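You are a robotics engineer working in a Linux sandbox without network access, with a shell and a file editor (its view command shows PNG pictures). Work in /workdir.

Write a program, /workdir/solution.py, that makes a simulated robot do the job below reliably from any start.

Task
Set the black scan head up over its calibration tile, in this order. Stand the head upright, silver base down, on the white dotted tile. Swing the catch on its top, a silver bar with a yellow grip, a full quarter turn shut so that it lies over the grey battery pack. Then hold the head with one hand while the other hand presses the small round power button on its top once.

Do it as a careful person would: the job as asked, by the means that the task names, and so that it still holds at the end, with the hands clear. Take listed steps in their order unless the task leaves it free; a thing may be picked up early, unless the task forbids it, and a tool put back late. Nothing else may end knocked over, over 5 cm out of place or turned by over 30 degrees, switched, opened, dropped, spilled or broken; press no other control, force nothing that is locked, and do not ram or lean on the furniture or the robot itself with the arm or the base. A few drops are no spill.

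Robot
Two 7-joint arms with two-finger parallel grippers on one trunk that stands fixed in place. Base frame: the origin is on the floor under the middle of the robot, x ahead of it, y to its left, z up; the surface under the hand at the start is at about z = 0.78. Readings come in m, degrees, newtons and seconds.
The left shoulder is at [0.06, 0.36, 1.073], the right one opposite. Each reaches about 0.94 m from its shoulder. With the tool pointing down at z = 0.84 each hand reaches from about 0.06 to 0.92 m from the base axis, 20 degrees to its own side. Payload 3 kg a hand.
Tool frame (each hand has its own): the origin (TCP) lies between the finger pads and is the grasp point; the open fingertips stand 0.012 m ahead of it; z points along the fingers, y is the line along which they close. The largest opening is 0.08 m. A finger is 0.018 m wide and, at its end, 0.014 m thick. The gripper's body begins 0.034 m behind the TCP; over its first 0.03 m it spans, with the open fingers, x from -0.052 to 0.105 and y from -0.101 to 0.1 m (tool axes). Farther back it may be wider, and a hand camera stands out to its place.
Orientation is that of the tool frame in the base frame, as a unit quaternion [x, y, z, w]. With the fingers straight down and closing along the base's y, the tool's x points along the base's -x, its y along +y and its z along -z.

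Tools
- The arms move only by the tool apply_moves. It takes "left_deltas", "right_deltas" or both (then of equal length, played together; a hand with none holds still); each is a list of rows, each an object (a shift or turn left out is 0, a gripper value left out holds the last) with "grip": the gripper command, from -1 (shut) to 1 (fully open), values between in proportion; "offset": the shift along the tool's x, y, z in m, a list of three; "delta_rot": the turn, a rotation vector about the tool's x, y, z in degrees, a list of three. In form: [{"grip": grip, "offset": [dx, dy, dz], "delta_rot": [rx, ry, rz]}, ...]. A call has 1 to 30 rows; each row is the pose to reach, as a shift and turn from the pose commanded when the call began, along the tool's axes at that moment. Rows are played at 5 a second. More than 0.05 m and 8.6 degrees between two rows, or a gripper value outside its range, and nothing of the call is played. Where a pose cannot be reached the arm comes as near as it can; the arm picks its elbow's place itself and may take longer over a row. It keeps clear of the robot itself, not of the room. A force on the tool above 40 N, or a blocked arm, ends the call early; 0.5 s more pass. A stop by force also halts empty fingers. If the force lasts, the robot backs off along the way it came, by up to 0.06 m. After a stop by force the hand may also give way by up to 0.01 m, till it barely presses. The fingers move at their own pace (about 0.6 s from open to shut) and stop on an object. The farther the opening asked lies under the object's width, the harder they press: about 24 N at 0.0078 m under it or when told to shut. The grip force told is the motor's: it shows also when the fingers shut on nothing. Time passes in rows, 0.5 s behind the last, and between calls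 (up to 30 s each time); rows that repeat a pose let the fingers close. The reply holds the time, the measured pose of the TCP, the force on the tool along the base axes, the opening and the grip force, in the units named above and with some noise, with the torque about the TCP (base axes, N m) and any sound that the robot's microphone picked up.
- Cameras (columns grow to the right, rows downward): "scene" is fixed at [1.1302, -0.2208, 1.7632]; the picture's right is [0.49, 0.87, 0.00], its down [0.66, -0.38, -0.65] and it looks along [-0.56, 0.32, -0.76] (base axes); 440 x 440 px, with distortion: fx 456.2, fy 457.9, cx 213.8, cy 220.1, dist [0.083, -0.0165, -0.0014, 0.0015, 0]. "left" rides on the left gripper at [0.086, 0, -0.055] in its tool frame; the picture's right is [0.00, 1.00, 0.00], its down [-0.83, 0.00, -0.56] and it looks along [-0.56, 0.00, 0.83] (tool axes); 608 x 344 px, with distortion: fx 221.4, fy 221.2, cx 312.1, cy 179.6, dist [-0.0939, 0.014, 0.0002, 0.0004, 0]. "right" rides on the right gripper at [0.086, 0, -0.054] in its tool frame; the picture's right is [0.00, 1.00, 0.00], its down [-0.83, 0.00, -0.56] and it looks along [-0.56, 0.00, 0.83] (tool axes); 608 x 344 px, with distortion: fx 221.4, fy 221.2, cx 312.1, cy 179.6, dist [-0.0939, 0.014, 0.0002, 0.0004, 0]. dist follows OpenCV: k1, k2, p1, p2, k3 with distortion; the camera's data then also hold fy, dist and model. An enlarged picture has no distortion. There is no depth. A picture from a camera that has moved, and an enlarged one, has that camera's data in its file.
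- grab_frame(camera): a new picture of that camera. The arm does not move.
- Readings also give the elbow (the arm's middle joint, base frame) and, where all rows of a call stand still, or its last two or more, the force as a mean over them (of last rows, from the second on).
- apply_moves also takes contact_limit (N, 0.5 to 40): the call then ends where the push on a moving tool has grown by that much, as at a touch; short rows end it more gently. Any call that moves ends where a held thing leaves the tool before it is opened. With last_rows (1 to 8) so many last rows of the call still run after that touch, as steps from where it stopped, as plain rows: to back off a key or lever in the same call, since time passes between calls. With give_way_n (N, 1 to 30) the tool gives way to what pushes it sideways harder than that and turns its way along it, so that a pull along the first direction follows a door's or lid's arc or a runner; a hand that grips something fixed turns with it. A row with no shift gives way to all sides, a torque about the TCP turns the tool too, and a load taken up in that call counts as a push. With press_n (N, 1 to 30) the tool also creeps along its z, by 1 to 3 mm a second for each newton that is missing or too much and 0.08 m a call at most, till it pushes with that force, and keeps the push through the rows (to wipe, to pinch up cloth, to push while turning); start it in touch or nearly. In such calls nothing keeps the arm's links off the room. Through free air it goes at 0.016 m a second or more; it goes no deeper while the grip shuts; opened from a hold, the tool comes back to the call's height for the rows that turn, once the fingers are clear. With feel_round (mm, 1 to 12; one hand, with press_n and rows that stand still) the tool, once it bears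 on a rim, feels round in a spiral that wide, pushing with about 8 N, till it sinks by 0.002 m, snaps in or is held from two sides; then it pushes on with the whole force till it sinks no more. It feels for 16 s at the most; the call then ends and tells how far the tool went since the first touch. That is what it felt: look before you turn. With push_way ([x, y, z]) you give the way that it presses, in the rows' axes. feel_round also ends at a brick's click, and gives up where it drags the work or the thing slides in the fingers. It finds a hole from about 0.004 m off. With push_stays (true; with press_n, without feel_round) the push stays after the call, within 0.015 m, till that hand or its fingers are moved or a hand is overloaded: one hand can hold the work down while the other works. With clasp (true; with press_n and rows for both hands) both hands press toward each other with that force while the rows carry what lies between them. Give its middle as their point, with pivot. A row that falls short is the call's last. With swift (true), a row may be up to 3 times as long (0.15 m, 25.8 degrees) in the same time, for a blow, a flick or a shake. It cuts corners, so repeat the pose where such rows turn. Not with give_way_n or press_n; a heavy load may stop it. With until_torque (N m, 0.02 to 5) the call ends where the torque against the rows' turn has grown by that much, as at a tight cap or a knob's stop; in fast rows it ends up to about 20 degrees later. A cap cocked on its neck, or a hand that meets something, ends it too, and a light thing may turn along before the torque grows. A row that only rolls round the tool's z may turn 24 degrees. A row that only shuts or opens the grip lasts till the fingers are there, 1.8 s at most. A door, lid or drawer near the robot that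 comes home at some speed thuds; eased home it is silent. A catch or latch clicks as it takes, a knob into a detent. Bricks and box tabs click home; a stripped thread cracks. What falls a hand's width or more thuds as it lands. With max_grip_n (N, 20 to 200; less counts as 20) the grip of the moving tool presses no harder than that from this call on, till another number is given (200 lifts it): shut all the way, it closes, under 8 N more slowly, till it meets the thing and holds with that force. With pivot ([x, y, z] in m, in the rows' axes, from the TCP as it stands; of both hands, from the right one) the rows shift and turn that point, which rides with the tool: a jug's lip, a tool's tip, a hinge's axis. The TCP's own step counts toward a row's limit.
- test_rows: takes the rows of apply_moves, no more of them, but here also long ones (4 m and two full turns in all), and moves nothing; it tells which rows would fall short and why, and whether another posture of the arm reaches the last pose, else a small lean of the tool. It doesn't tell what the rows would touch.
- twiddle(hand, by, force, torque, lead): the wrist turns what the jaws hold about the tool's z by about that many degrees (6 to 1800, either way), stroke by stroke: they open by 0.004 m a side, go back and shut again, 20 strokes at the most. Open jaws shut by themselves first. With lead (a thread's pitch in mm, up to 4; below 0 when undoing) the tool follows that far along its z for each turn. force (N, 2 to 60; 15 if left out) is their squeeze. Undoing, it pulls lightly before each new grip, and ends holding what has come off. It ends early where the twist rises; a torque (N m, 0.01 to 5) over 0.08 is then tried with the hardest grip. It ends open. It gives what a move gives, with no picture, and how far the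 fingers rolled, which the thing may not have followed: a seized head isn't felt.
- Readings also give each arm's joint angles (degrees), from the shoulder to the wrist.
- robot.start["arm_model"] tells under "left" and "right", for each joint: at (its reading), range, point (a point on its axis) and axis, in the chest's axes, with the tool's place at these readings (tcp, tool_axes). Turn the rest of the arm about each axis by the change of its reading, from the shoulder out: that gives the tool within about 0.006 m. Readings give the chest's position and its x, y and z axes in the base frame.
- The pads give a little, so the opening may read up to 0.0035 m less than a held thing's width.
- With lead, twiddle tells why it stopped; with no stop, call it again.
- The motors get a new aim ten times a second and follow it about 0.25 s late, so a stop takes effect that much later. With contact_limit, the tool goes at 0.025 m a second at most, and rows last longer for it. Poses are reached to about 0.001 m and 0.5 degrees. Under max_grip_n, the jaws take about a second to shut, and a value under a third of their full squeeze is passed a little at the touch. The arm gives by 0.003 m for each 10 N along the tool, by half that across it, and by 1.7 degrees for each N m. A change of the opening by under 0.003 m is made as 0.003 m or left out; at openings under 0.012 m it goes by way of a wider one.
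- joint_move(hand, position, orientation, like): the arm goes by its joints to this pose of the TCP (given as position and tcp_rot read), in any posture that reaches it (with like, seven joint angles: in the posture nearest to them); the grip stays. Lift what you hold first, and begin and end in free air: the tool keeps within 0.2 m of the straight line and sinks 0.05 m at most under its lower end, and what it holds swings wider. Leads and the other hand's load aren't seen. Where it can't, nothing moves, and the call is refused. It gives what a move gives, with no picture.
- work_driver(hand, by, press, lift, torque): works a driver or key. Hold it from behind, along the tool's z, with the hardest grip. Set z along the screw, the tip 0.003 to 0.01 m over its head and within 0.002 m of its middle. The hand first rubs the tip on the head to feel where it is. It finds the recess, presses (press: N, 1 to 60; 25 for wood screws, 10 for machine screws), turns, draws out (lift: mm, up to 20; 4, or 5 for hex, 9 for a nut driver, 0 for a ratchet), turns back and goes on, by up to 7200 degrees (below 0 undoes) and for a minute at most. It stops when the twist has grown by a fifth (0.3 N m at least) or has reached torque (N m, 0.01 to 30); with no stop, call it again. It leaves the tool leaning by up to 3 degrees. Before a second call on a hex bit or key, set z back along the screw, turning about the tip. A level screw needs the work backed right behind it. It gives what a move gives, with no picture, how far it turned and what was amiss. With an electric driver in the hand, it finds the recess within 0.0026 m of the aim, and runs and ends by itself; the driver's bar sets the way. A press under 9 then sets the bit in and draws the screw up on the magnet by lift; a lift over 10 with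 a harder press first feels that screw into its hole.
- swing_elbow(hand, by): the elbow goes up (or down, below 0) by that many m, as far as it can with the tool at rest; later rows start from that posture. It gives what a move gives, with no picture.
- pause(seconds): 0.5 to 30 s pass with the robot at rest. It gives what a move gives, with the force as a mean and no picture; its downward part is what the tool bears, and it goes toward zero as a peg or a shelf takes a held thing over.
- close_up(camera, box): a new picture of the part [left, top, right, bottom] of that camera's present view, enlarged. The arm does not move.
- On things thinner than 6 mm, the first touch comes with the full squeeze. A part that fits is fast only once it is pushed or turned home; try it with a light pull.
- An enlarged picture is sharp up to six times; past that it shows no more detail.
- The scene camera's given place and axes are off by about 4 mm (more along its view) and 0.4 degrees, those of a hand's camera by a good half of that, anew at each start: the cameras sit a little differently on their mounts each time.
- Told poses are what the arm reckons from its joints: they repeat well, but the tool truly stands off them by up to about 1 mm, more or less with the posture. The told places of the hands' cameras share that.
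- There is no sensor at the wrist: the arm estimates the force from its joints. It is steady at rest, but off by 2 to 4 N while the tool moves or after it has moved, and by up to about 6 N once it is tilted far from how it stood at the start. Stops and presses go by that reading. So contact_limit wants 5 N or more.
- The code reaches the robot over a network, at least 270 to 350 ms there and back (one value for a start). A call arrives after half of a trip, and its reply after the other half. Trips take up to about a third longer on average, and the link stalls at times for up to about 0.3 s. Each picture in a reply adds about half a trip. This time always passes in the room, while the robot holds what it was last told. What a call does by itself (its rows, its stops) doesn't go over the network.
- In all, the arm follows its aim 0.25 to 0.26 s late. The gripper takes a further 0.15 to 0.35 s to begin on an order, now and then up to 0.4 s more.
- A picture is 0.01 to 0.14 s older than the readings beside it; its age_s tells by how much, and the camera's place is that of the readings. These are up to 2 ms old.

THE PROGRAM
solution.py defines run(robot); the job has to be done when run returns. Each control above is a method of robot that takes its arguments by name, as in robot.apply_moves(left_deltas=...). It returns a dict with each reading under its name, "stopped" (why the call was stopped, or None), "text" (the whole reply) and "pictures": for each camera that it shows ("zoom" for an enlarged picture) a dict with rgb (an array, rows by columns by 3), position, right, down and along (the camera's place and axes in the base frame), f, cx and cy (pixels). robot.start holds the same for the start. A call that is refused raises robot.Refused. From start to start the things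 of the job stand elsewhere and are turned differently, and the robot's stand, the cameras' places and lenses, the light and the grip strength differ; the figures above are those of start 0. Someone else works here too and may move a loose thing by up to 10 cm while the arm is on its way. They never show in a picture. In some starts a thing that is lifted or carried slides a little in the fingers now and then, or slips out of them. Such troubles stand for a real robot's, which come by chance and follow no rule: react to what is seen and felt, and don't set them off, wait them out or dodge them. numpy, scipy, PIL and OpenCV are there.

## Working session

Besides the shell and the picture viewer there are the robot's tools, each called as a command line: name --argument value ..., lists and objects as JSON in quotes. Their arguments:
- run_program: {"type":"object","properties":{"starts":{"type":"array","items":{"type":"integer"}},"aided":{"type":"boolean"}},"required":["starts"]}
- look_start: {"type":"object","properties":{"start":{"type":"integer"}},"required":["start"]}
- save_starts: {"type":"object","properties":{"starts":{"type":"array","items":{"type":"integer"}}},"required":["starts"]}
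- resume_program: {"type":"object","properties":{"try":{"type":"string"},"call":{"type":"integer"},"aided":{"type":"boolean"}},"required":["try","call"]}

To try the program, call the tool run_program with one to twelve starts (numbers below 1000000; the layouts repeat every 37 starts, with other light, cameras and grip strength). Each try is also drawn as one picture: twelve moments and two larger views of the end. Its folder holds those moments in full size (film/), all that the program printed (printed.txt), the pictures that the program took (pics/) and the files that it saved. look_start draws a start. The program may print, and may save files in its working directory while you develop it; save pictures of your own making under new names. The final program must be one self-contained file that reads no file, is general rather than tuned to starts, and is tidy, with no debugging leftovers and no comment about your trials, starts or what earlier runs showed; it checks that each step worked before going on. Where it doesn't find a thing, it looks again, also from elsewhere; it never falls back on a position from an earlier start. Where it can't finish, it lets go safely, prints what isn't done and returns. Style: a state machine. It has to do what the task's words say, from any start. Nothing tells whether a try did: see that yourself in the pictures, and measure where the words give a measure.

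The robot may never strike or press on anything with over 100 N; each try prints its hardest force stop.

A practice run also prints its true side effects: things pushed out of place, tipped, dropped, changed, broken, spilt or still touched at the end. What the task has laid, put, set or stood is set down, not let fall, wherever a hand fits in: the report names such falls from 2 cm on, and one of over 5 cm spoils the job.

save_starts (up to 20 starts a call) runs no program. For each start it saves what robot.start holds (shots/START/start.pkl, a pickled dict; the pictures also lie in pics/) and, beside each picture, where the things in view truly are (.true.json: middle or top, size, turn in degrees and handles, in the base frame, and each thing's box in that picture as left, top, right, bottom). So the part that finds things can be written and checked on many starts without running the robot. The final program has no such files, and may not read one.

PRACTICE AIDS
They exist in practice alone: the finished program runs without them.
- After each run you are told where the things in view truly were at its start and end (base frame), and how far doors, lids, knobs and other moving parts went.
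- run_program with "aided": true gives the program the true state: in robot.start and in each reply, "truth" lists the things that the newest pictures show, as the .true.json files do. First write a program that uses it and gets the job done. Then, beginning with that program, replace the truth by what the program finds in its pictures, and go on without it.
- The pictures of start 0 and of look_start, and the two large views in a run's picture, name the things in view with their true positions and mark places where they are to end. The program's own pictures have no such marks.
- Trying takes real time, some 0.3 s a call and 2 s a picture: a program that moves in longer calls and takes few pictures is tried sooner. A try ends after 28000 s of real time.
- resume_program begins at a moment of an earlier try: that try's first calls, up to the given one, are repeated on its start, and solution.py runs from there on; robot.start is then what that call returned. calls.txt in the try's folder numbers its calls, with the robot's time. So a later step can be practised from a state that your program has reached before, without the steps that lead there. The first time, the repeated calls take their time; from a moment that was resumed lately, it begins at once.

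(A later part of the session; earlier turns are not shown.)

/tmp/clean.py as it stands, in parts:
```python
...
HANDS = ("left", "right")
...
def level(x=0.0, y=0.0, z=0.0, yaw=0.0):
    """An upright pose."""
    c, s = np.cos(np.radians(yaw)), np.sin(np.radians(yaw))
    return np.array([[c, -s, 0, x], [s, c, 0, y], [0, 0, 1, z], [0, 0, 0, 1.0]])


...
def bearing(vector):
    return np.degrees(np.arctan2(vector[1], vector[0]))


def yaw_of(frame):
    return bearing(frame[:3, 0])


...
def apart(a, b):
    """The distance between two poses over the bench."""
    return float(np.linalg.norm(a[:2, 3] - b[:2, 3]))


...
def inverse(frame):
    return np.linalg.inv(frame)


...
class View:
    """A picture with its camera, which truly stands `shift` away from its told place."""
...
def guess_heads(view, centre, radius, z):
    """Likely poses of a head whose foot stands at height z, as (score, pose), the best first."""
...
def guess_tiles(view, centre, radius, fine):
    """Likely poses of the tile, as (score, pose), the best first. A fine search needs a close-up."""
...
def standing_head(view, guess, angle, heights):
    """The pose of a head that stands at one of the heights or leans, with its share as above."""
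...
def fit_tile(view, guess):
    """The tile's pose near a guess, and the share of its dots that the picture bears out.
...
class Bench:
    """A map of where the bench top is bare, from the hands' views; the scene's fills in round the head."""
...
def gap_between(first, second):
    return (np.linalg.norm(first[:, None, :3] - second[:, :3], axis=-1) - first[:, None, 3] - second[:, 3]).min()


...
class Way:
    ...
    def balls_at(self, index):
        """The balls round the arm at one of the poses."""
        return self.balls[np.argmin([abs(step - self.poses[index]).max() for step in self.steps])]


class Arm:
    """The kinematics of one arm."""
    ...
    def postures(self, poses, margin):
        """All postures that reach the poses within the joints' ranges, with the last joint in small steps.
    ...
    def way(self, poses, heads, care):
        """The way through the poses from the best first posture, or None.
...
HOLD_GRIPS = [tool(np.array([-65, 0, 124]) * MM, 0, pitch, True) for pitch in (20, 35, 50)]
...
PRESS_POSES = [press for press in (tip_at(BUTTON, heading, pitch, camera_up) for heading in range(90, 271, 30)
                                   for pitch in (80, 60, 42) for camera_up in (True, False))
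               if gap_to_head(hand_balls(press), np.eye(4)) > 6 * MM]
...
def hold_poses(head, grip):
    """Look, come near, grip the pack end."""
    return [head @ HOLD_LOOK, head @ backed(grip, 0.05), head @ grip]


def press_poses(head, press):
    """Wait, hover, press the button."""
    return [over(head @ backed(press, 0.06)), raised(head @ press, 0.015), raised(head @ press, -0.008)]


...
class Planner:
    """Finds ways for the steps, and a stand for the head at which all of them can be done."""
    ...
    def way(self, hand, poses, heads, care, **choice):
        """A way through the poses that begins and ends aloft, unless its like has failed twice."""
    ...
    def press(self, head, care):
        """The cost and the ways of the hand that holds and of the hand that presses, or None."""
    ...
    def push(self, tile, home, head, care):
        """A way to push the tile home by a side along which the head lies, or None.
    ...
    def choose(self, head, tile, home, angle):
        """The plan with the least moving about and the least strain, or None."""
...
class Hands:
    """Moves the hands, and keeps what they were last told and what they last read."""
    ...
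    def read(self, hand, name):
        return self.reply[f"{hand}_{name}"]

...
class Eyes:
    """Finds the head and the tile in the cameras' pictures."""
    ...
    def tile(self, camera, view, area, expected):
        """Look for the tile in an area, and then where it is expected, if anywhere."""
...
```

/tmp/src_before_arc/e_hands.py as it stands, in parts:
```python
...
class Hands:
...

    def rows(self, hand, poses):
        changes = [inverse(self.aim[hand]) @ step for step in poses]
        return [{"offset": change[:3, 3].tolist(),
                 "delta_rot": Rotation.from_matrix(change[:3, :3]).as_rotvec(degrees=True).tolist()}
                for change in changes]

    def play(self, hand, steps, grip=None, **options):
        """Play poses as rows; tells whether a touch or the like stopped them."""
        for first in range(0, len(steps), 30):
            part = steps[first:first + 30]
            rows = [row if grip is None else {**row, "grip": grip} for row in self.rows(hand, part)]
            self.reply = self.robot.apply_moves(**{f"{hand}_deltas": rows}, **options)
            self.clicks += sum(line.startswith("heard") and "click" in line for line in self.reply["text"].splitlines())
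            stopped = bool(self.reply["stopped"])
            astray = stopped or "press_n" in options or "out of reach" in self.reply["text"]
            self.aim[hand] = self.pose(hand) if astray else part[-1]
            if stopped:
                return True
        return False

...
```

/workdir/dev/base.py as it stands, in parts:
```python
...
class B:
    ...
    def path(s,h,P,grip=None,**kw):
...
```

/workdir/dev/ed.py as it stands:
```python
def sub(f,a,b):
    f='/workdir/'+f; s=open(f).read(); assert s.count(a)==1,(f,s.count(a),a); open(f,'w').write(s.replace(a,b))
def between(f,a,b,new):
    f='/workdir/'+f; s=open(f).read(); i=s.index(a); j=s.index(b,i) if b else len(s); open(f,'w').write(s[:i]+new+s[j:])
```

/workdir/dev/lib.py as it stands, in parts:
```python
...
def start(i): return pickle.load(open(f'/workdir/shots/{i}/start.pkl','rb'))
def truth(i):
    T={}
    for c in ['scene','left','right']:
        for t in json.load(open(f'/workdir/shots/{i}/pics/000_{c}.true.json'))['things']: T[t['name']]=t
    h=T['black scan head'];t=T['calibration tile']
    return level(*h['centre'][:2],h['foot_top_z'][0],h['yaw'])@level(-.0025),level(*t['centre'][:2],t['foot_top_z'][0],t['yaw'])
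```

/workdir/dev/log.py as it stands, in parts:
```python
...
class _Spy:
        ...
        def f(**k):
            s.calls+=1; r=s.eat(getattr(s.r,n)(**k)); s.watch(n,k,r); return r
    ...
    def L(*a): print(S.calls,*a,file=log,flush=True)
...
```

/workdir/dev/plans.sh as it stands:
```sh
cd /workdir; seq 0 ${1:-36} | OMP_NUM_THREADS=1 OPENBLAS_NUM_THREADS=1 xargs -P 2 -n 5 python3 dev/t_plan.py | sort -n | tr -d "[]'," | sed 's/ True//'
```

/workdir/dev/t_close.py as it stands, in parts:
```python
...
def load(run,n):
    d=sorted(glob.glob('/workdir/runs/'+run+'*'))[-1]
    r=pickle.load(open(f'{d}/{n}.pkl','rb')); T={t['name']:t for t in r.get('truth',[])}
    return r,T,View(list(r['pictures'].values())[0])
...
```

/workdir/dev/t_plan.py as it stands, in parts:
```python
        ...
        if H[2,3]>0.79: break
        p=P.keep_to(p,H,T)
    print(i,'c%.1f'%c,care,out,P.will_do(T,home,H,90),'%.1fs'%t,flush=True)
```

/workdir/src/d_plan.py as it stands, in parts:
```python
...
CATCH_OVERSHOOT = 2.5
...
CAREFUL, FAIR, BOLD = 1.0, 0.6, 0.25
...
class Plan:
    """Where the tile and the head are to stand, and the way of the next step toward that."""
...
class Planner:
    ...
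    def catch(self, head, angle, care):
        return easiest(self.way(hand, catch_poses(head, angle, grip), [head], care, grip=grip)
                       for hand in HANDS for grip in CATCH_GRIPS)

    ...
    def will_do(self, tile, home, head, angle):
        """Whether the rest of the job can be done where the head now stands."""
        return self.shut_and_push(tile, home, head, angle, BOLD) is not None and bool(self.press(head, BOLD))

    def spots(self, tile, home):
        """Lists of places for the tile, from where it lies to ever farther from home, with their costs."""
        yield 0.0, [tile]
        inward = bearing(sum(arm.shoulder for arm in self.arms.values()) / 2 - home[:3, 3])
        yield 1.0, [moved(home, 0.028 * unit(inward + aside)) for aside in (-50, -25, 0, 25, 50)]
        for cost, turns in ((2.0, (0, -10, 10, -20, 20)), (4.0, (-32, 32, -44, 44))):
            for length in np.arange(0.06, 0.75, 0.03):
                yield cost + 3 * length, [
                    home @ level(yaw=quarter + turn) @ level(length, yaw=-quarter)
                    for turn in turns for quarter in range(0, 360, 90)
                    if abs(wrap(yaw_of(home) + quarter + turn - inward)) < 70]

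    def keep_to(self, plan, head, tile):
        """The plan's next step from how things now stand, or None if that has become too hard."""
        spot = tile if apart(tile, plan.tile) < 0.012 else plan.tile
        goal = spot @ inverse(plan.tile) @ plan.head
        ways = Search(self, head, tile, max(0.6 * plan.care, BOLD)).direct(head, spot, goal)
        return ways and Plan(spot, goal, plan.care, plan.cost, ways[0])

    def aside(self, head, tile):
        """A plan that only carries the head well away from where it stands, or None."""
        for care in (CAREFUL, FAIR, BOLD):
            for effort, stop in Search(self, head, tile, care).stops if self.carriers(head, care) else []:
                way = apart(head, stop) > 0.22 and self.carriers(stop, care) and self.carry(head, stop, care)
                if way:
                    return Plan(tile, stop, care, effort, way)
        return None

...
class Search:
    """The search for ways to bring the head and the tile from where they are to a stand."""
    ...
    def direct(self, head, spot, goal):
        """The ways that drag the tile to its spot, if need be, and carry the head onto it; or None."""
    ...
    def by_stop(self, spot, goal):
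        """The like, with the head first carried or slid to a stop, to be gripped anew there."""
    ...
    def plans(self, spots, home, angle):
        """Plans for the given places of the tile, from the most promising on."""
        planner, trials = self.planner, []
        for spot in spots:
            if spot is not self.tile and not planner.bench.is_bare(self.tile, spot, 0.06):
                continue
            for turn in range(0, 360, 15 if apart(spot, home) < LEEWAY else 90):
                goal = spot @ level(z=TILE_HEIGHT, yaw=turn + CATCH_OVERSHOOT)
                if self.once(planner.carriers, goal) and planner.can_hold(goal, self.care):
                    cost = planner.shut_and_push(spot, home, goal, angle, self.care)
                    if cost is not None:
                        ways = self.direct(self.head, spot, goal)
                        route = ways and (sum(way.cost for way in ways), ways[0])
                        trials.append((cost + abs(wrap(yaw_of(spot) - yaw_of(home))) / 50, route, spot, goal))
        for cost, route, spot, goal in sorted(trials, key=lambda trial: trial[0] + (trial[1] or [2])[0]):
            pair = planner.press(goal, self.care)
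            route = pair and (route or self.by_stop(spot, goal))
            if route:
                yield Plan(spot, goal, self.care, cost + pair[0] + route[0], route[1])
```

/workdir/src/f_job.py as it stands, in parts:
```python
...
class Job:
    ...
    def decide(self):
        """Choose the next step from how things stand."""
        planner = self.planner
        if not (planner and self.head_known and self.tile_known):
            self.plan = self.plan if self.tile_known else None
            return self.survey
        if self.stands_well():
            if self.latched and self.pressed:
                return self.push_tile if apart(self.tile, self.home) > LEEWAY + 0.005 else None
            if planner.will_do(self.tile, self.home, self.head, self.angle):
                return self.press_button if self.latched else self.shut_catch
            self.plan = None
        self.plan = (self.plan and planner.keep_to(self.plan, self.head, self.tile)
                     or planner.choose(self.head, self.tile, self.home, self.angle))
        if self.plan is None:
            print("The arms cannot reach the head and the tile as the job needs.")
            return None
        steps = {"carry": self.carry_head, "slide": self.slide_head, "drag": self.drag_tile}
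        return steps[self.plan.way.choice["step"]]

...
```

```bash
cd /workdir && cat dev/lib.py; python3 dev/raw.py 032_start251 60 112 2>/dev/null | cut -c1-260 | head -80; cat dev/raw.py
```

```text
import pickle,json,sys,time,glob,os
exec(''.join(open(f).read() for f in sorted(glob.glob('/workdir/src/*.py'))))
def start(i): return pickle.load(open(f'/workdir/shots/{i}/start.pkl','rb'))
def truth(i):
    T={}
    for c in ['scene','left','right']:
        for t in json.load(open(f'/workdir/shots/{i}/pics/000_{c}.true.json'))['things']: T[t['name']]=t
    h=T['black scan head'];t=T['calibration tile']
    return level(*h['centre'][:2],h['foot_top_z'][0],h['yaw'])@level(-.0025),level(*t['centre'][:2],t['foot_top_z'][0],t['yaw'])
60  {left: 4}     [[0.7231 0.2841 0.9283] [1.5 3.1 -14.9] 0.0739 23.9 [15.4 29.0 -2.1 102.7 -45.5 52.3 -68.8]]
61  {left: 7 contact_limit: 10} stopped=stopped in row 3 left hand: the force on the tool changed by as much as was asked; the com    [[0.7225 0.2829 0.9279] [-0.3 3.4 -14.5] 0.0739 23.9 [15.6 29.1 -2.2 102.6 -45.6 52.6 -68.3]]
62  {left: 1}     [[0.7225 0.283 0.928] [-2.5 2.1 -10.9] 0.0739 24.0 [15.6 29.1 -2.1 102.6 -45.6 52.6 -68.4]]
63  {left: 2}     [[0.7226 0.2826 0.9272] [-0.4 -1.4 -2.1] 0.0799 0.1 [15.3 29.2 -2.0 102.6 -45.3 52.4 -69.2]]
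64  {left: 1 contact_limit: 7}     [[0.7114 0.2568 0.9252] [-0.7 0.9 -3.2] 0.0799 0.0 [17.2 28.8 -1.1 103.2 -45.3 53.8 -66.9]]
65  {left: 2 contact_limit: 7}     [[0.7 0.229 0.9852] [-0.2 0.3 -3.9] 0.0799 0.1 [18.9 23.4 0.8 102.4 -42.4 60.5 -69.3]]
66  {left: 3}     [[0.7021 0.2302 1.0288] [-0.9 -0.9 -3.3] 0.0799 0.1 [16.1 19.9 2.5 100.5 -35.0 62.1 -76.7]]
68  {left: 4}     [[0.6674 0.238 1.1602] [0.4 0.9 -3.2] 0.0799 0.0 [16.2 8.5 3.8 97.9 -31.5 74.4 -83.9]]
69 joint_move {hand: right}     [[0.4202 -0.3601 1.293] [-0.5 -0.8 -1.9] 0.0799 0.0 [-1.8 -38.5 -6.0 124.8 15.7 86.9 -71.3]]
70 joint_move {hand: left}     [[0.6765 0.2957 1.1599] [0.4 -1.9 -0.6] 0.0799 0.0 [2.8 10.6 3.5 91.8 -0.7 77.6 -15.1]]
72  {left: 3}     [[0.7198 0.2916 1.0905] [-1.4 -1.4 -0.3] 0.0319 0.1 [0.1 20.0 6.9 88.8 -2.3 71.3 -14.9]]
74  {left: 3}     [[0.7208 0.2918 1.0212] [-0.2 -1.7 0.2] 0.0319 0.0 [0.1 22.8 6.7 94.9 -2.7 62.4 -14.7]]
75  {left: 1 contact_limit: 8}     [[0.7213 0.2917 0.9909] [1.6 -0.3 0.3] 0.0319 0.0 [0.2 24.5 6.5 96.9 -3.0 58.7 -14.5]]
76  {left: 2}     [[0.7214 0.2922 0.9911] [3.7 0.3 0.5] 0.0079 23.8 [0.2 24.4 6.5 97.0 -3.0 58.7 -14.5]]
77  {left: 24}     [[0.7286 0.2955 0.9911] [-1.8 0.9 -0.2] 0.0079 23.9 [-11.3 27.0 19.8 94.7 -10.1 60.1 -103.0]]
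    heard: click
78  {left: 2}     [[0.7292 0.2945 0.9911] [-1.1 -0.8 -0.8] 0.0319 0.1 [-11.2 27.1 19.8 94.5 -10.1 60.2 -103.0]]
79  {left: 5}     [[0.7291 0.2949 1.0902] [-0.7 -0.9 -0.7] 0.0319 0.0 [-11.3 22.9 20.7 85.9 -8.1 72.7 -104.4]]
81  {left: 3}     [[0.6774 0.2992 1.1599] [-1.7 -0.5 -1.7] 0.0794 0.0 [-13.6 11.4 21.4 91.6 -4.1 77.8 -106.4]]
82 joint_move {hand: left}     [[0.6678 0.2348 1.1598] [-0.8 -0.1 -3.2] 0.0794 0.0 [8.0 8.8 13.1 97.8 -33.2 74.7 -84.0]]
84  {left: 4}     [[0.6984 0.2288 1.0313] [-0.5 -0.8 -2.5] 0.0794 0.1 [8.3 19.4 11.6 101.3 -38.5 62.9 -75.8]]
86  {left: 3}     [[0.7135 0.2618 0.9697] [-1.2 0.8 -3.1] 0.0794 0.1 [6.4 24.4 9.4 103.0 -41.8 55.7 -74.2]]
88  {left: 1}     [[0.7141 0.265 0.9648] [-0.7 -1.7 -2.6] 0.0794 0.0 [6.3 24.8 9.2 103.2 -42.1 55.1 -74.0]]
89  {left: 2 contact_limit: 8}     [[0.723 0.2857 0.926] [0.2 -0.7 -2.0] 0.0794 0.0 [5.3 28.7 7.6 103.0 -44.3 51.0 -72.9]]
90  {left: 2}     [[0.7232 0.2852 0.9264] [-0.5 -1.2 -2.7] 0.0739 24.3 [5.2 28.6 7.6 103.2 -44.4 50.7 -73.2]]
91  {left: 2}     [[0.7239 0.2866 0.9322] [-3.9 2.7 -27.6] 0.0734 19.4 [4.8 28.1 7.9 103.0 -43.5 51.3 -74.3]]
93  {left: 12}     [[0.6676 0.1138 0.9366] [-1.1 1.1 -18.0] 0.0739 23.8 [4.1 22.0 17.9 117.5 -54.7 23.3 -107.1]]
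95  {left: 1}     [[0.6674 0.1144 0.9417] [-1.1 1.8 -18.2] 0.0739 24.3 [3.7 21.4 18.5 117.6 -53.6 24.0 -108.2]]
96  {left: 10 contact_limit: 10} stopped=stopped in row 9 left hand: the force on the tool changed by as much as was asked; the co    [[0.6675 0.114 0.9158] [-2.3 0.3 -15.9] 0.0739 23.7 [5.4 24.4 16.2 116.9 -58.1 22.2 -103.9]]
97  {left: 1}     [[0.6674 0.1137 0.9156] [-2.0 1.2 -12.0] 0.0739 23.8 [5.6 24.4 16.0 116.8 -58.6 22.2 -103.4]]
99  {left: 3}     [[0.6571 0.1126 0.9117] [-0.7 0.9 -14.9] 0.0739 24.0 [9.8 23.2 11.3 118.7 -70.8 19.3 -90.5]]
100  {left: 2 contact_limit: 10} stopped=stopped in row 2 left hand: the force on the tool changed by as much as was asked; the co    [[0.6559 0.1132 0.9118] [-1.2 0.1 -14.2] 0.0739 24.6 [9.8 23.1 11.2 118.9 -71.0 19.2 -90.4]]
101  {left: 1}     [[0.6567 0.1131 0.9117] [-3.5 0.9 -11.4] 0.0739 24.3 [9.8 23.2 11.2 118.8 -71.2 19.2 -90.1]]
102  {left: 2}     [[0.6568 0.113 0.9118] [0.0 0.3 -1.2] 0.0799 0.0 [9.8 23.2 11.2 118.7 -71.0 19.3 -90.3]]
103  {left: 1 contact_limit: 7}     [[0.6272 0.1094 0.9093] [-1.8 0.4 -1.1] 0.0799 0.1 [11.3 20.2 10.8 123.3 -74.4 19.0 -85.2]]
104  {left: 2 contact_limit: 7}     [[0.5978 0.1069 0.9693] [-0.5 0.2 -3.0] 0.0799 0.1 [9.6 9.2 14.7 130.2 -62.0 21.0 -95.2]]
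105  {left: 3}     [[0.5999 0.1048 1.0128] [-0.5 0.0 -2.7] 0.0799 0.1 [7.4 4.7 18.5 129.5 -41.1 25.6 -114.6]]
107  {left: 4}     [[0.6005 0.104 1.1589] [-1.3 0.9 -1.4] 0.0799 0.1 [8.5 -6.2 19.2 120.8 -21.5 41.7 -133.1]]
108 joint_move {hand: left}     [[0.597 0.1045 1.1601] [-1.4 0.8 -0.2] 0.0799 0.0 [-11.5 -8.3 38.4 121.5 -17.0 41.1 -135.6]]
110 joint_move {hand: left}     [[0.597 0.1046 1.16] [-1.4 0.9 -0.2] 0.0799 0.1 [-11.4 -8.3 38.4 121.5 -17.0 41.1 -135.6]]
112 joint_move {hand: left}     [[0.4207 0.3594 1.2926] [0.7 0.8 -1.7] 0.0799 0.1 [0.7 -33.0 -0.4 117.9 -0.2 95.0 -11.7]]
import re,sys,glob
d=sorted(glob.glob('/workdir/runs/'+sys.argv[1]+'*'))[-1]; a,b=int(sys.argv[2]),int(sys.argv[3]); on=False
for l in open(d+'/raw.txt').read().split('\n'):
    m=re.match(r'(\d+) ',l)
    if m: on=a<=int(m.group(1))<=b
    if on: print(re.sub(r"position |ft_force |joint angles |grip_force |opening |stopped=None|apply_moves|_deltas","",re.sub(r"[()',]","",l))[:130],end='\n' if not m else '')
```

```bash
cd /workdir && cat > dev/t_251.py <<'E'
exec(open('/workdir/dev/lib.py').read())
s=start(251); H,T=truth(251)
P=Planner({h:Arm(h,s) for h in HANDS},Bench([(c,View(p)) for c,p in s['pictures'].items()],H,T))
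p=P.choose(H,T,T,90); print('plan',p.care,p.tile[:2,3],yaw_of(p.tile),yaw_of(p.head),yaw_of(T))
def show(tile,home,head):
    print('tile',tile[:2,3].round(3),round(yaw_of(tile),1),'head yaw',round(yaw_of(head),1),'push',[bool(P.push(tile,home,head,c)) for c in (1,.6,.25)],'press',[bool(P.press(head,c)) for c in (1,.6,.25)])
def seen(n,cam='left'):
    r=pickle.load(open('runs/032_start251/p%03d.pkl'%n,'rb')); return View(r['pictures'][cam])
class R: start=s
Hd=Hands(R); E=Eyes(R,Hd)
def view(n,cam='left'): return E.view(cam,pickle.load(open('runs/032_start251/p%03d.pkl'%n,'rb')))
def zoom(n): return View(pickle.load(open('runs/032_start251/p%03d.pkl'%n,'rb'))['pictures']['zoom'],view(n-1).shift)
z=zoom(9); home=fit_tile(z,guess_tiles(z,T[:3,3],.025,True)[0][1])[0]; print('home',home[:2,3],yaw_of(home))
for n in (17,32):
    z=zoom(n); tile=fit_tile(z,guess_tiles(z,np.array([.752,.274,.78] if n==17 else [.728,.293,.78]),.025,True)[0][1])[0]; print(n,tile[:2,3],yaw_of(tile))
for n in (67,73,80):
    v=view(n); g=guess_heads(v,tile[:3,3],.15,.796)[0][1]
    a=90 if n<80 else 0
    h=standing_head(v,standing_head(v,g,a,(.796,))[0],a,(.796,))[0]; show(tile,home,h)
E
python3 dev/t_251.py
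```

```text
plan 1.0 [0.72629139 0.28966738] 68.0 -109.50000000000001 48.00000000000001
home [0.91809076 0.21129669] 47.443532425379125
17 [0.75228434 0.27404286] 51.65084862559703
32 [0.72835337 0.29295378] 65.09322085539578
tile [0.728 0.293] 65.1 head yaw -111.8 push [True, True, True] press [False, True, True]
tile [0.728 0.293] 65.1 head yaw -112.0 push [True, True, True] press [False, False, True]
tile [0.728 0.293] 65.1 head yaw -114.2 push [True, True, True] press [False, False, False]
```

```bash
cd /workdir && cat >> dev/t_251.py <<'E'
def why(head,care):
    out=[]
    for holder,presser in (HANDS,HANDS[::-1]):
        holds=[P.way(holder,hold_poses(head,g),[head],care,grip=g) for g in HOLD_GRIPS]
        ws=[(k,P.way(presser,press_poses(head,pr),[head],care,press=pr)) for k,pr in enumerate(PRESS_POSES)]
        out.append((holder,[bool(h) for h in holds],[(k,[round(1e3*gap_between(h.balls_at(-2),np.vstack(w.balls))) for h in holds if h]) for k,w in ws if w]))
    return out
for k,pr in enumerate(PRESS_POSES): print(k,round(bearing(pr[:3,2])),round(np.degrees(np.arcsin(-pr[2,2]))),pr[2,0]>0)
for yaw in (-104,-107,-109.5,-112,-114,-117,-120):
  for care in (1,.25):
    print(yaw,care,why(level(.728,.293,.796,yaw),care))
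E
python3 dev/t_251.py
```

```text
plan 1.0 [0.72629139 0.28966738] 68.0 -109.50000000000001 48.00000000000001
home [0.91809076 0.21129669] 47.443532425379125
17 [0.75228434 0.27404286] 51.65084862559703
32 [0.72835337 0.29295378] 65.09322085539578
tile [0.728 0.293] 65.1 head yaw -111.8 push [True, True, True] press [False, True, True]
tile [0.728 0.293] 65.1 head yaw -112.0 push [True, True, True] press [False, False, True]
tile [0.728 0.293] 65.1 head yaw -114.2 push [True, True, True] press [False, False, False]
0 120 42 True
1 120 42 False
2 150 60 True
3 150 60 False
4 150 42 True
5 150 42 False
6 180 80 True
7 180 80 False
8 180 60 True
9 180 60 False
10 180 42 True
11 180 42 False
12 -150 80 True
13 -150 80 False
14 -150 60 True
15 -150 60 False
16 -150 42 True
17 -150 42 False
18 -120 80 True
19 -120 80 False
20 -120 60 True
21 -120 60 False
22 -120 42 True
23 -120 42 False
24 -90 60 True
25 -90 60 False
26 -90 42 True
27 -90 42 False
-104 1 [('left', [True, True, True], [(0, [75, 53, 32]), (1, [75, 53, 32]), (4, [105, 75, 47]), (5, [121, 96, 70]), (10, [104, 74, 46]), (11, [134, 104, 74])]), ('right', [False, False, False], [(0, []), (1, []), (2, []), (3, []), (4, []), (5, []), (6, []), (7, []), (8, []), (9, []), (10, []), (11, []), (12, []), (13, []), (14, []), (15, []), (18, []), (19, [])])]
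-104 0.25 [('left', [True, True, True], [(0, [75, 53, 32]), (1, [75, 53, 32]), (4, [105, 75, 47]), (5, [121, 96, 70]), (10, [104, 74, 46]), (11, [134, 104, 74])]), ('right', [False, False, False], [(0, []), (1, []), (2, []), (3, []), (4, []), (5, []), (6, []), (7, []), (8, []), (9, []), (10, []), (11, []), (12, []), (13, []), (14, []), (15, []), (18, []), (19, [])])]
-107 1 [('left', [False, True, True], [(0, [53, 32]), (1, [53, 32]), (4, [75, 47]), (5, [96, 70]), (11, [104, 74])]), ('right', [False, False, False], [(0, []), (1, []), (2, []), (3, []), (4, []), (5, []), (6, []), (7, []), (8, []), (9, []), (10, []), (11, []), (12, []), (13, []), (14, []), (15, []), (18, []), (19, [])])]
-107 0.25 [('left', [False, True, True], [(0, [53, 32]), (1, [53, 32]), (4, [75, 47]), (5, [96, 70]), (10, [74, 46]), (11, [104, 74])]), ('right', [False, False, False], [(0, []), (1, []), (2, []), (3, []), (4, []), (5, []), (6, []), (7, []), (8, []), (9, []), (10, []), (11, []), (12, []), (13, []), (14, []), (15, []), (16, []), (17, []), (18, []), (19, [])])]
-109.5 1 [('left', [False, True, True], [(0, [53, 32]), (1, [53, 32]), (4, [75, 47]), (5, [96, 70]), (10, [74, 46]), (11, [104, 74])]), ('right', [False, False, False], [(0, []), (1, []), (2, []), (3, []), (4, []), (5, []), (6, []), (7, []), (8, []), (9, []), (10, []), (11, []), (12, []), (13, []), (14, []), (15, []), (16, []), (17, []), (18, []), (19, [])])]
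-109.5 0.25 [('left', [False, True, True], [(0, [53, 32]), (1, [53, 32]), (4, [75, 47]), (5, [96, 70]), (10, [74, 46]), (11, [104, 74])]), ('right', [False, False, False], [(0, []), (1, []), (2, []), (3, []), (4, []), (5, []), (6, []), (7, []), (8, []), (9, []), (10, []), (11, []), (12, []), (13, []), (14, []), (15, []), (16, []), (17, []), (18, []), (19, [])])]
-112 1 [('left', [False, False, False], [(0, []), (1, []), (4, []), (5, []), (10, []), (11, [])]), ('right', [False, False, False], [(0, []), (1, []), (2, []), (3, []), (4, []), (5, []), (6, []), (7, []), (8, []), (9, []), (10, []), (11, []), (12, []), (13, []), (14, []), (15, []), (16, []), (17, []), (18, []), (19, [])])]
-112 0.25 [('left', [False, False, True], [(0, [32]), (1, [32]), (4, [47]), (5, [70]), (10, [46]), (11, [74])]), ('right', [False, False, False], [(0, []), (1, []), (2, []), (3, []), (4, []), (5, []), (6, []), (7, []), (8, []), (9, []), (10, []), (11, []), (12, []), (13, []), (14, []), (15, []), (16, []), (17, []), (18, []), (19, [])])]
-114 1 [('left', [False, False, False], [(0, []), (1, []), (4, []), (5, []), (10, []), (11, [])]), ('right', [False, False, False], [(0, []), (1, []), (2, []), (3, []), (4, []), (5, []), (6, []), (7, []), (8, []), (9, []), (10, []), (11, []), (12, []), (13, []), (14, []), (15, []), (16, []), (17, []), (18, []), (19, [])])]
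-114 0.25 [('left', [False, False, False], [(0, []), (1, []), (4, []), (5, []), (10, []), (11, [])]), ('right', [False, False, False], [(0, []), (1, []), (2, []), (3, []), (4, []), (5, []), (6, []), (7, []), (8, []), (9, []), (10, []), (11, []), (12, []), (13, []), (14, []), (15, []), (16, []), (17, []), (18, []), (19, []), (20, []), (21, [])])]
-117 1 [('left', [False, False, False], [(0, []), (1, []), (4, []), (5, []), (10, []), (11, [])]), ('right', [False, False, False], [(0, []), (1, []), (2, []), (3, []), (4, []), (5, []), (6, []), (7, []), (8, []), (9, []), (10, []), (11, []), (12, []), (13, []), (14, []), (15, []), (16, []), (17, []), (18, []), (19, []), (20, [])])]
-117 0.25 [('left', [False, False, False], [(0, []), (1, []), (4, []), (5, []), (10, []), (11, [])]), ('right', [False, False, False], [(0, []), (1, []), (2, []), (3, []), (4, []), (5, []), (6, []), (7, []), (8, []), (9, []), (10, []), (11, []), (12, []), (13, []), (14, []), (15, []), (16, []), (17, []), (18, []), (19, []), (20, []), (21, [])])]
-120 1 [('left', [False, False, False], [(0, []), (1, []), (4, []), (5, []), (10, []), (11, [])]), ('right', [False, False, False], [(0, []), (1, []), (2, []), (3, []), (4, []), (5, []), (6, []), (7, []), (8, []), (9, []), (10, []), (11, []), (12, []), (13, []), (14, []), (15, []), (16, []), (17, []), (18, []), (19, []), (20, []), (21, [])])]
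-120 0.25 [('left', [False, False, False], [(0, []), (1, []), (2, []), (3, []), (4, []), (5, []), (10, []), (11, []), (16, []), (17, [])]), ('right', [False, False, False], [(0, []), (1, []), (2, []), (3, []), (4, []), (5, []), (6, []), (7, []), (8, []), (9, []), (10, []), (11, []), (12, []), (13, []), (14, []), (15, []), (16, []), (17, []), (18, []), (19, []), (20, []), (21, [])])]
```

```bash
cd /workdir && python3 - <<'E'
src=open('dev/t_251.py').read().split("for n in (67,73,80)")[0]
exec(src)
np.set_printoptions(precision=1,suppress=True,linewidth=160)
print(P.arms['left'].range)
v=view(106); g=guess_heads(v,np.array([.667,.113,.78]),.15,.78)[0][1]
h=standing_head(v,standing_head(v,g,0,(.78,))[0],0,(.78,))[0]; print(h[:3,3]*1e3,yaw_of(h))
p=P.choose(h,tile,home,0); w=p.way; print(p.care,p.cost,p.tile[:2,3]*1e3,yaw_of(p.tile),yaw_of(p.head),w.hand,w.choice['step'],w.choice['turn'],w.choice['goal'][:3,3]*1e3,w.cost)
arm=P.arms[w.hand]; num,J,el,fa=arm.postures(w.steps,8); q=w.posture
for k in range(len(w.steps)):
    here=np.flatnonzero(num==k); d=np.linalg.norm(J[here]-q,axis=1); q=J[here[d.argmin()]]; print(k,w.steps[k][:3,3]*1e3,q,round(d.min()))
E
```

```text
plan 1.0 [0.72629139 0.28966738] 68.0 -109.50000000000001 48.00000000000001
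home [0.91809076 0.21129669] 47.443532425379125
17 [0.75228434 0.27404286] 51.65084862559703
32 [0.72835337 0.29295378] 65.09322085539578
[[-164.  164.]
 [ -99.   99.]
 [-164.  164.]
 [   6.  174.]
 [-164.  164.]
 [ -33.  179.]
 [-209.  119.]]
[666.6 112.7 780. ] -173.6851256731736
1.0 2.1785127975993923 [728.4 293. ] 65.09322085539578 67.59322085539578 left carry 241.2783465285694 [728.4 293.  796. ] 0.3795432129016267
0 [ 597.1  105.  1160. ] [  -9.1   -8.1   36.1  121.6  -17.7   41.1 -135. ] 0
1 [ 597.1  105.  1086.7] [  -9.2   -3.    36.3  127.3  -27.4   32.6 -126. ] 18
2 [ 597.1  105.  1013.4] [ -16.7    5.6   43.   129.5  -45.3   27.3 -111. ] 27
3 [626.9 108.3 961.5] [  -9.7   16.3   34.1  124.1  -59.    26.3 -102. ] 23
4 [656.7 111.6 909.5] [ -6.   26.2  28.8 117.6 -68.8  25.6 -96. ] 18
5 [656.7 111.6 937.5] [  -3.    21.9   25.9  118.8  -60.7   25.  -102. ] 12
6 [662.3 122.3 937.5] [  0.9  22.7  24.4 115.2 -58.3  36.6 -87. ] 20
7 [668.9 133.5 937.5] [  5.5  24.8  21.6 109.8 -52.9  48.1 -75. ] 19
8 [676.2 145.4 937.5] [  4.9  29.2  24.1 102.1 -49.3  60.9 -63. ] 20
9 [684.  158.3 937.5] [  2.8  35.   27.7  92.8 -46.3  73.4 -51. ] 21
10 [692.  172.1 937.5] [  1.   41.4  30.6  82.5 -43.2  84.7 -39. ] 21
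11 [699.8 187.  937.5] [  0.   47.5  31.9  71.8 -39.2  94.  -27. ] 20
12 [707.1 202.8 937.5] [ -0.1  52.7  30.9  61.6 -33.3 100.8 -15. ] 19
13 [713.7 219.4 937.5] [  0.2  56.   26.6  53.6 -24.2 104.6  -3. ] 18
14 [719.3 236.3 937.5] [ -4.2  58.2  29.1  50.5 -19.  105.6  12. ] 17
15 [723.9 253.4 937.5] [ -9.8  56.5  30.4  54.8 -12.3 101.1  27. ] 19
16 [727.5 270.3 937.5] [-12.8  51.   25.7  63.8  -1.4  92.4  39. ] 22
17 [730.2 286.6 937.5] [-17.3  45.6  25.   74.2   5.9  81.9  51. ] 22
18 [732.2 302.2 937.5] [-22.5  40.6  26.9  84.6  11.1  70.2  63. ] 22
19 [732.2 302.2 925.5] [-23.   41.7  27.6  85.   10.3  68.9  63. ] 2
20 [755.  357.7 960.5] [-26.9  45.7  29.8  73.4   6.2  78.4  63. ] 17
21 [ 755.   357.7 1029.4] [-28.1  43.3  32.7  68.2   5.6  85.8  66. ] 10
22 [ 717.5  357.8 1094.7] [-32.3  32.9  34.5  75.4   9.5  88.7  66. ] 14
23 [ 679.9  357.9 1160. ] [-36.1  24.1  36.   78.8  13.5  93.7  66. ] 12
```

```bash
cd /workdir && python3 - <<'E'
exec(open('dev/ed.py').read())
between('src/e_hands.py',"    def rows(self, hand, poses):","    def play(",'''    def rows(self, hand, poses):
        """Rows for the poses, whose turns go on growing beyond a half turn."""
        rows, turn = [], np.zeros(3)
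        for change in inverse(self.aim[hand]) @ np.array(poses):
            last, turn = turn, Rotation.from_matrix(change[:3, :3]).as_rotvec(degrees=True)
            if np.linalg.norm(turn - last) > 180:
                turn *= 1 - 360 / np.linalg.norm(turn)
            rows.append({"offset": change[:3, 3].tolist(), "delta_rot": turn.tolist()})
        return rows

''')
sub('src/d_plan.py','''    def spots(self, tile, home):''','''    def is_sure(self, tile, home, head, angle, care):
        """Whether a stand will still do if the head is set down a little askew, or turns along with its catch."""
        return all(self.will_do(tile, home, head @ level(yaw=stray), angle)
                   for stray in (-CATCH_OVERSHOOT - 4 * care, 3 * care))

    def spots(self, tile, home):''')
between('src/d_plan.py',"    def keep_to(","    def aside(",'''    def keep_to(self, plan, head, tile, home, angle):
        """The plan's next step from how things now stand, or None if that has become too hard."""
        spot = tile if apart(tile, plan.tile) < 0.012 else plan.tile
        goal, care = spot @ inverse(plan.tile) @ plan.head, max(0.6 * plan.care, BOLD)
        ways = Search(self, head, tile, care).direct(head, spot, goal)
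        if ways and self.is_sure(spot, home, goal, angle, care / 2):
            return Plan(spot, goal, plan.care, plan.cost, ways[0])
        return None

''')
sub('src/d_plan.py','''            route = pair and (route or self.by_stop(spot, goal))
''','''            sure = pair and planner.is_sure(spot, home, goal, angle, self.care)
            route = sure and (route or self.by_stop(spot, goal))
''')
sub('src/f_job.py','''        self.plan = (self.plan and planner.keep_to(self.plan, self.head, self.tile)
                     or planner.choose(self.head, self.tile, self.home, self.angle))''','''        things = self.head, self.tile, self.home, self.angle
        self.plan = self.plan and planner.keep_to(self.plan, *things) or planner.choose(*things)''')
sub('dev/t_plan.py',"P.keep_to(p,H,T)","P.keep_to(p,H,T,home,90)")
E
grep -n "keep_to" -r dev/*.py src; sh dev/build.sh log; time sh dev/plans.sh
```

```text
dev/t_hang.py:13:        p=P.keep_to(p,H,T)
dev/t_mc.py:14:        p=P.keep_to(p,H,T) or P.choose(H,T,home,90)
dev/t_plan.py:13:        p=P.keep_to(p,H,T,home,90)
src/f_job.py:254:        self.plan = self.plan and planner.keep_to(self.plan, *things) or planner.choose(*things)
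src/d_plan.py:243:    def keep_to(self, plan, head, tile, home, angle):
1729 solution.py
0 c4.2 1.0 drag/l 0.12 0 carry/l 0.41 4 1.2s
1 c0.8 1.0 carry/l 0.29 118 1.0s
2 c6.1 1.0 carry/l 0.08 -30 drag/l 0.18 10 carry/l 0.29 64 2.7s
3 c7.1 1.0 carry/l 0.32 30 drag/l 0.54 0 carry/l 0.20 -88 5.6s
4 c6.0 1.0 slide/l 0.19 60 drag/l 0.15 -20 carry/l 0.28 51 3.7s
5 c7.5 0.25 slide/r 0.19 60 drag/l 0.24 20 carry/l 0.29 103 71.6s
6 c4.1 1.0 drag/l 0.09 -10 carry/l 0.45 104 0.9s
7 c0.9 1.0 carry/r 0.29 -18 1.1s
8 c1.6 1.0 carry/l 0.21 56 0.4s
9 c0.8 1.0 carry/l 0.27 56 1.0s
10 c0.8 1.0 carry/l 0.22 19 1.3s
11 c1.2 1.0 carry/r 0.28 20 0.6s
12 c4.5 1.0 drag/l 0.12 -9 carry/l 0.25 127 3.8s
13 c2.1 1.0 carry/r 0.06 60 carry/l 0.36 -106 4.8s
14 c3.2 1.0 drag/l 0.03 0 carry/r 0.18 -5 1.2s
15 c4.0 1.0 carry/r 0.12 -30 drag/l 0.03 0 carry/l 0.24 14 5.5s
16 c5.1 1.0 drag/l 0.30 -20 carry/r 0.25 60 3.1s
17 c2.6 1.0 drag/r 0.03 0 carry/l 0.29 81 1.5s
18 c2.5 1.0 drag/l 0.03 0 carry/r 0.43 20 4.2s
19 c0.9 1.0 carry/l 0.22 71 1.0s
20 c7.1 0.6 slide/l 0.22 30 drag/r 0.18 0 carry/l 0.24 44 54.2s
21 c5.4 1.0 drag/l 0.12 -19 carry/r 0.24 -22 3.5s
22 c3.1 1.0 slide/l 0.19 0 carry/r 0.23 -30 8.2s
23 c7.2 1.0 slide/l 0.22 0 drag/l 0.18 -20 carry/r 0.23 -60 4.5s
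24 c2.7 1.0 drag/l 0.03 0 carry/l 0.28 150 1.2s
25 c2.6 1.0 drag/l 0.03 0 carry/l 0.28 46 1.1s
26 c6.0 1.0 carry/l 0.12 0 drag/l 0.30 10 carry/r 0.23 -35 4.2s
27 c2.8 1.0 slide/r 0.13 30 carry/l 0.32 6 3.0s
28 c2.4 1.0 drag/l 0.03 0 carry/l 0.28 132 2.5s
29 c5.1 1.0 drag/l 0.21 20 carry/l 0.53 212 1.3s
30 c5.2 1.0 drag/l 0.27 -10 carry/r 0.21 1 3.7s
31 c8.0 1.0 carry/l 0.30 90 drag/l 0.24 -20 carry/l 0.26 -70 3.6s
32 c7.1 1.0 carry/r 0.08 60 drag/l 0.21 9 carry/l 0.45 60 2.2s
33 c5.2 1.0 drag/l 0.15 10 carry/l 0.22 37 5.0s
34 c2.4 1.0 drag/l 0.03 0 carry/l 0.28 23 1.8s
35 c0.9 1.0 carry/r 0.19 -25 1.8s
36 c4.6 1.0 drag/r 0.09 -20 carry/l 0.23 82 4.2s
real	2m4.762s
user	4m1.630s
sys	0m0.723s
```

```bash
cd /workdir && cut -c1-200 runs/032_start227/log.txt | sed -n 1,70p; python3 dev/raw.py 032_start227 60 72 | cut -c1-250
```

```text
0 survey  t=0 real 0
1   tile left ('d0.73', array([0.94 , 0.092, 0.78 ]))
2   tile right ('d0.80', array([0.936, 0.09 , 0.78 ]))
3   head left ('d0.61', array([0.647, 0.116, 0.78 ]), 'tilt 0', 80.0, True) False
3 carry_head ('left', 0.25) t=0 real 35
8   head left ('d0.32', array([0.647, 0.117, 0.78 ]), 'tilt 0', 86.0, True) False
10   head left ('d0.26', array([0.647, 0.117, 0.78 ]), 'tilt 0', 86.0, True) False
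15   held True [  9.    0.7 126.5] tilt 0.6 False 41.0
16   TROUBLE the left hand was stopped: stopped in row 6 (left hand): the held thing left the tool; the commanded pose is now the measured one
16 recover  t=52 real 78
28 survey  t=73 real 105
32   tile left ('d0.57', array([0.941, 0.093, 0.78 ]))
33   tile right ('d1.06', array([0.934, 0.087, 0.78 ]))
35   head left ('d0.47', array([0.617, 0.081, 0.78 ]), 'tilt 0', 86.0, True) False
35 carry_head ('left', 0.25) t=73 real 149
40   head left ('d0.33', array([0.617, 0.081, 0.78 ]), 'tilt 0', 86.0, True) False
42   head left ('d0.27', array([0.617, 0.081, 0.78 ]), 'tilt 0', 90.0, True) False
47   held True [ 10.6   3.1 128.4] tilt 0.5 False 41.1
49   held True [  9.8   2.1 127.4] tilt 0.3 False 41.3
53   held True [  9.6   1.7 128.5] tilt 0.3 False 40.4
58   head left ('d0.32', array([0.617, 0.02 , 0.78 ]), 'tilt 0', 86.0, True) False
59 drag_tile ('left', 0.25) t=145 real 222
64   tile left ('d0.35', array([0.94 , 0.094, 0.78 ]))
68   TROUBLE the left hand fell short
68 recover  t=164 real 243
73 survey  t=175 real 253
77   tile left ('d0.57', array([0.926, 0.098, 0.78 ]))
78   tile right ('d1.05', array([0.918, 0.093, 0.78 ]))
78 drag_tile ('left', 1.0) t=175 real 261
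84   tile left ('d0.35', array([0.924, 0.099, 0.78 ]))
92   tile left ('d0.35', array([0.759, 0.206, 0.78 ]))
93 drag_tile ('left', 1.0) t=208 real 293
99   tile left ('d0.33', array([0.759, 0.208, 0.78 ]))
107   tile left ('d0.32', array([0.742, 0.224, 0.78 ]))
108 drag_tile ('left', 1.0) t=233 real 321
113   tile left ('d0.33', array([0.743, 0.223, 0.78 ]))
121   tile left ('d0.32', array([0.74 , 0.225, 0.78 ]))
122 carry_head ('left', 1.0) t=255 real 341
126   head left ('d0.33', array([0.617, 0.02 , 0.78 ]), 'tilt 0', 86.0, True) False
128   head left ('d0.27', array([0.617, 0.021, 0.78 ]), 'tilt 0', 84.0, True) False
133   held True [  9.3   1.2 127.1] tilt 2.0 False 40.5
135   tile left None
138   tile right None
140   tile scene ('d1.39', array([0.748, 0.235, 0.78 ]))
141   held True [  9.1   1.3 127.8] tilt 2.0 False 40.4
143   held True [  9.    1.3 128. ] tilt 2.1 False 40.6
147   held True [  9.1   1.1 127.6] tilt 1.8 False 40.8
152   head left ('d0.33', array([0.742, 0.224, 0.796]), 'tilt 0', 86.0, True) False
153 shut_catch  t=302 real 392
157   head left ('d0.36', array([0.742, 0.225, 0.796]), 'tilt 0', 90.0, True) False
164   head left ('d0.36', array([0.744, 0.228, 0.796]), 'tilt 0', 0.0, True) False
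165 press_button  t=325 real 412
170   head right ('d0.34', array([0.742, 0.228, 0.796]), 'tilt 0', 0.0, True) False
172   head right ('d0.27', array([0.742, 0.228, 0.796]), 'tilt 0', 2.0, True) False
186   head right ('d0.34', array([0.742, 0.228, 0.796]), 'tilt 0', 0.0, False) False
187 push_tile  t=369 real 451
195 survey  t=394 real 468
200   tile left None
202   tile right None
204   tile scene None
205   head left ('d0.49', array([0.948, 0.096, 0.796]), 'tilt 0', 0.0, False) False
205 recover  t=394 real 478
60 joint_move {hand: left}     [[0.7934 0.1813 1.1596] [0.5 0.9 -0.3] 0.0801 0.1 [10.9 18.6 -1.5 94.6 63.2 38.6 95.8]]
62  {left: 5}     [[0.8901 0.1569 1.0155] [0.6 1.8 0.5] 0.0522 0.1 [10.0 46.7 0.9 69.8 65.3 36.1 92.3]]
65  {left: 8}     [[0.9189 0.1198 0.8394] [-1.2 1.2 -0.7] 0.0522 0.0 [11.8 76.2 3.5 42.4 64.5 32.4 91.3]]
66  {left: 10 contact_limit: 7} stopped=stopped in row 10 left hand: the force on the tool changed by as much as was asked; the co    [[0.9194 0.1203 0.811] [0.0 -0.2 0.1] 0.0522 0.2 [11.9 82.7 3.6 34.9 63.2 32.9 92.6]]
67  {left: 4 press_n: 15}     [[0.921 0.1202 0.8107] [-0.1 -0.1 15.2] 0.0522 0.1 [11.8 84.5 3.6 32.1 62.8 33.3 93.3]]
68  {left: 26 press_n: 15}     [[0.7175 0.2454 0.7952] [9.1 -3.7 14.7] 0.0522 0.0 [-14.0 43.7 24.1 106.2 115.3 19.9 25.7]]
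69 joint_move {hand: right}     [[0.3605 -0.4695 1.3732] [-0.1 -0.1 -1.2] 0.0801 0.0 [-10.9 -33.9 -5.2 105.4 -2.9 108.5 4.0]]
70  {left: 2}     [[0.7178 0.2458 0.795] [-1.2 0.1 0.2] 0.0801 0.0 [-13.9 43.7 24.0 106.1 114.9 19.6 26.1]]
71  {left: 5}     [[0.6696 0.288 0.8219] [0.5 -0.4 -0.1] 0.0801 0.1 [-20.2 33.7 24.2 119.2 116.2 25.7 23.9]]
72  {left: 12}     [[0.6675 0.2902 1.0064] [1.5 1.5 -1.5] 0.0801 0.1 [-22.7 8.1 27.8 127.7 92.8 26.5 60.1]]
```

```bash
cd /workdir && cat > dev/t_drags.py <<'E'
import sys,glob,re,pickle,numpy as np,os
from scipy.spatial.transform import Rotation as R
for d in sorted(sum((glob.glob('/workdir/runs/'+a+'_*') for a in sys.argv[1:]),[])):
    if not os.path.exists(d+'/raw.txt'): continue
    raw=open(d+'/raw.txt').read().split('\n'); L=open(d+'/log.txt').read().split('\n')
    for i,l in enumerate(L):
        m=re.match(r"(\d+) drag_tile \('(\w+)'",l)
        if not m: continue
        n0,h=int(m.group(1)),m.group(2)
        P=[]
        for k,r in enumerate(raw):
            mm=re.match(r'(\d+) apply_moves.*press_n',r)
            if mm and n0<int(mm.group(1))<n0+13:
                v=dict(eval(raw[k+1])); P.append((int(mm.group(1)),np.array(v['position']),v['ft_force'],v['grip_force']))
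        if len(P)<2: continue
        ps=[f for f in sorted(glob.glob(d+'/p*.pkl')) if n0<int(f[-7:-4])<P[0][0]]
        r=pickle.load(open(ps[0],'rb')); M=R.from_quat(r[h+'_tcp_rot']).as_matrix()
        tl=[x for x in L[i+1:i+9] if ' tile ' in x and 'None' not in x][:2]
        pos=[np.array(eval(re.search(r'array\((.*?)\)',x).group(1))) if 'array' in x else None for x in tl]
        print(d[-12:],h,'pitch %.0f'%np.degrees(np.arcsin(-M[2,2])),'hand went',((P[-1][1]-P[0][1])*1e3).round(),'tile went',None if len(pos)<2 or pos[0] is None else ((pos[1]-pos[0])*1e3).round()[:2],P[-1][2])
E
python3 dev/t_drags.py 032
```

```text
Traceback (most recent call last):
  File "/workdir/dev/t_drags.py", line 17, in <module>
    r=pickle.load(open(ps[0],'rb')); M=R.from_quat(r[h+'_tcp_rot']).as_matrix()
                                                   ~^^^^^^^^^^^^^^
KeyError: 'left_tcp_rot'
```

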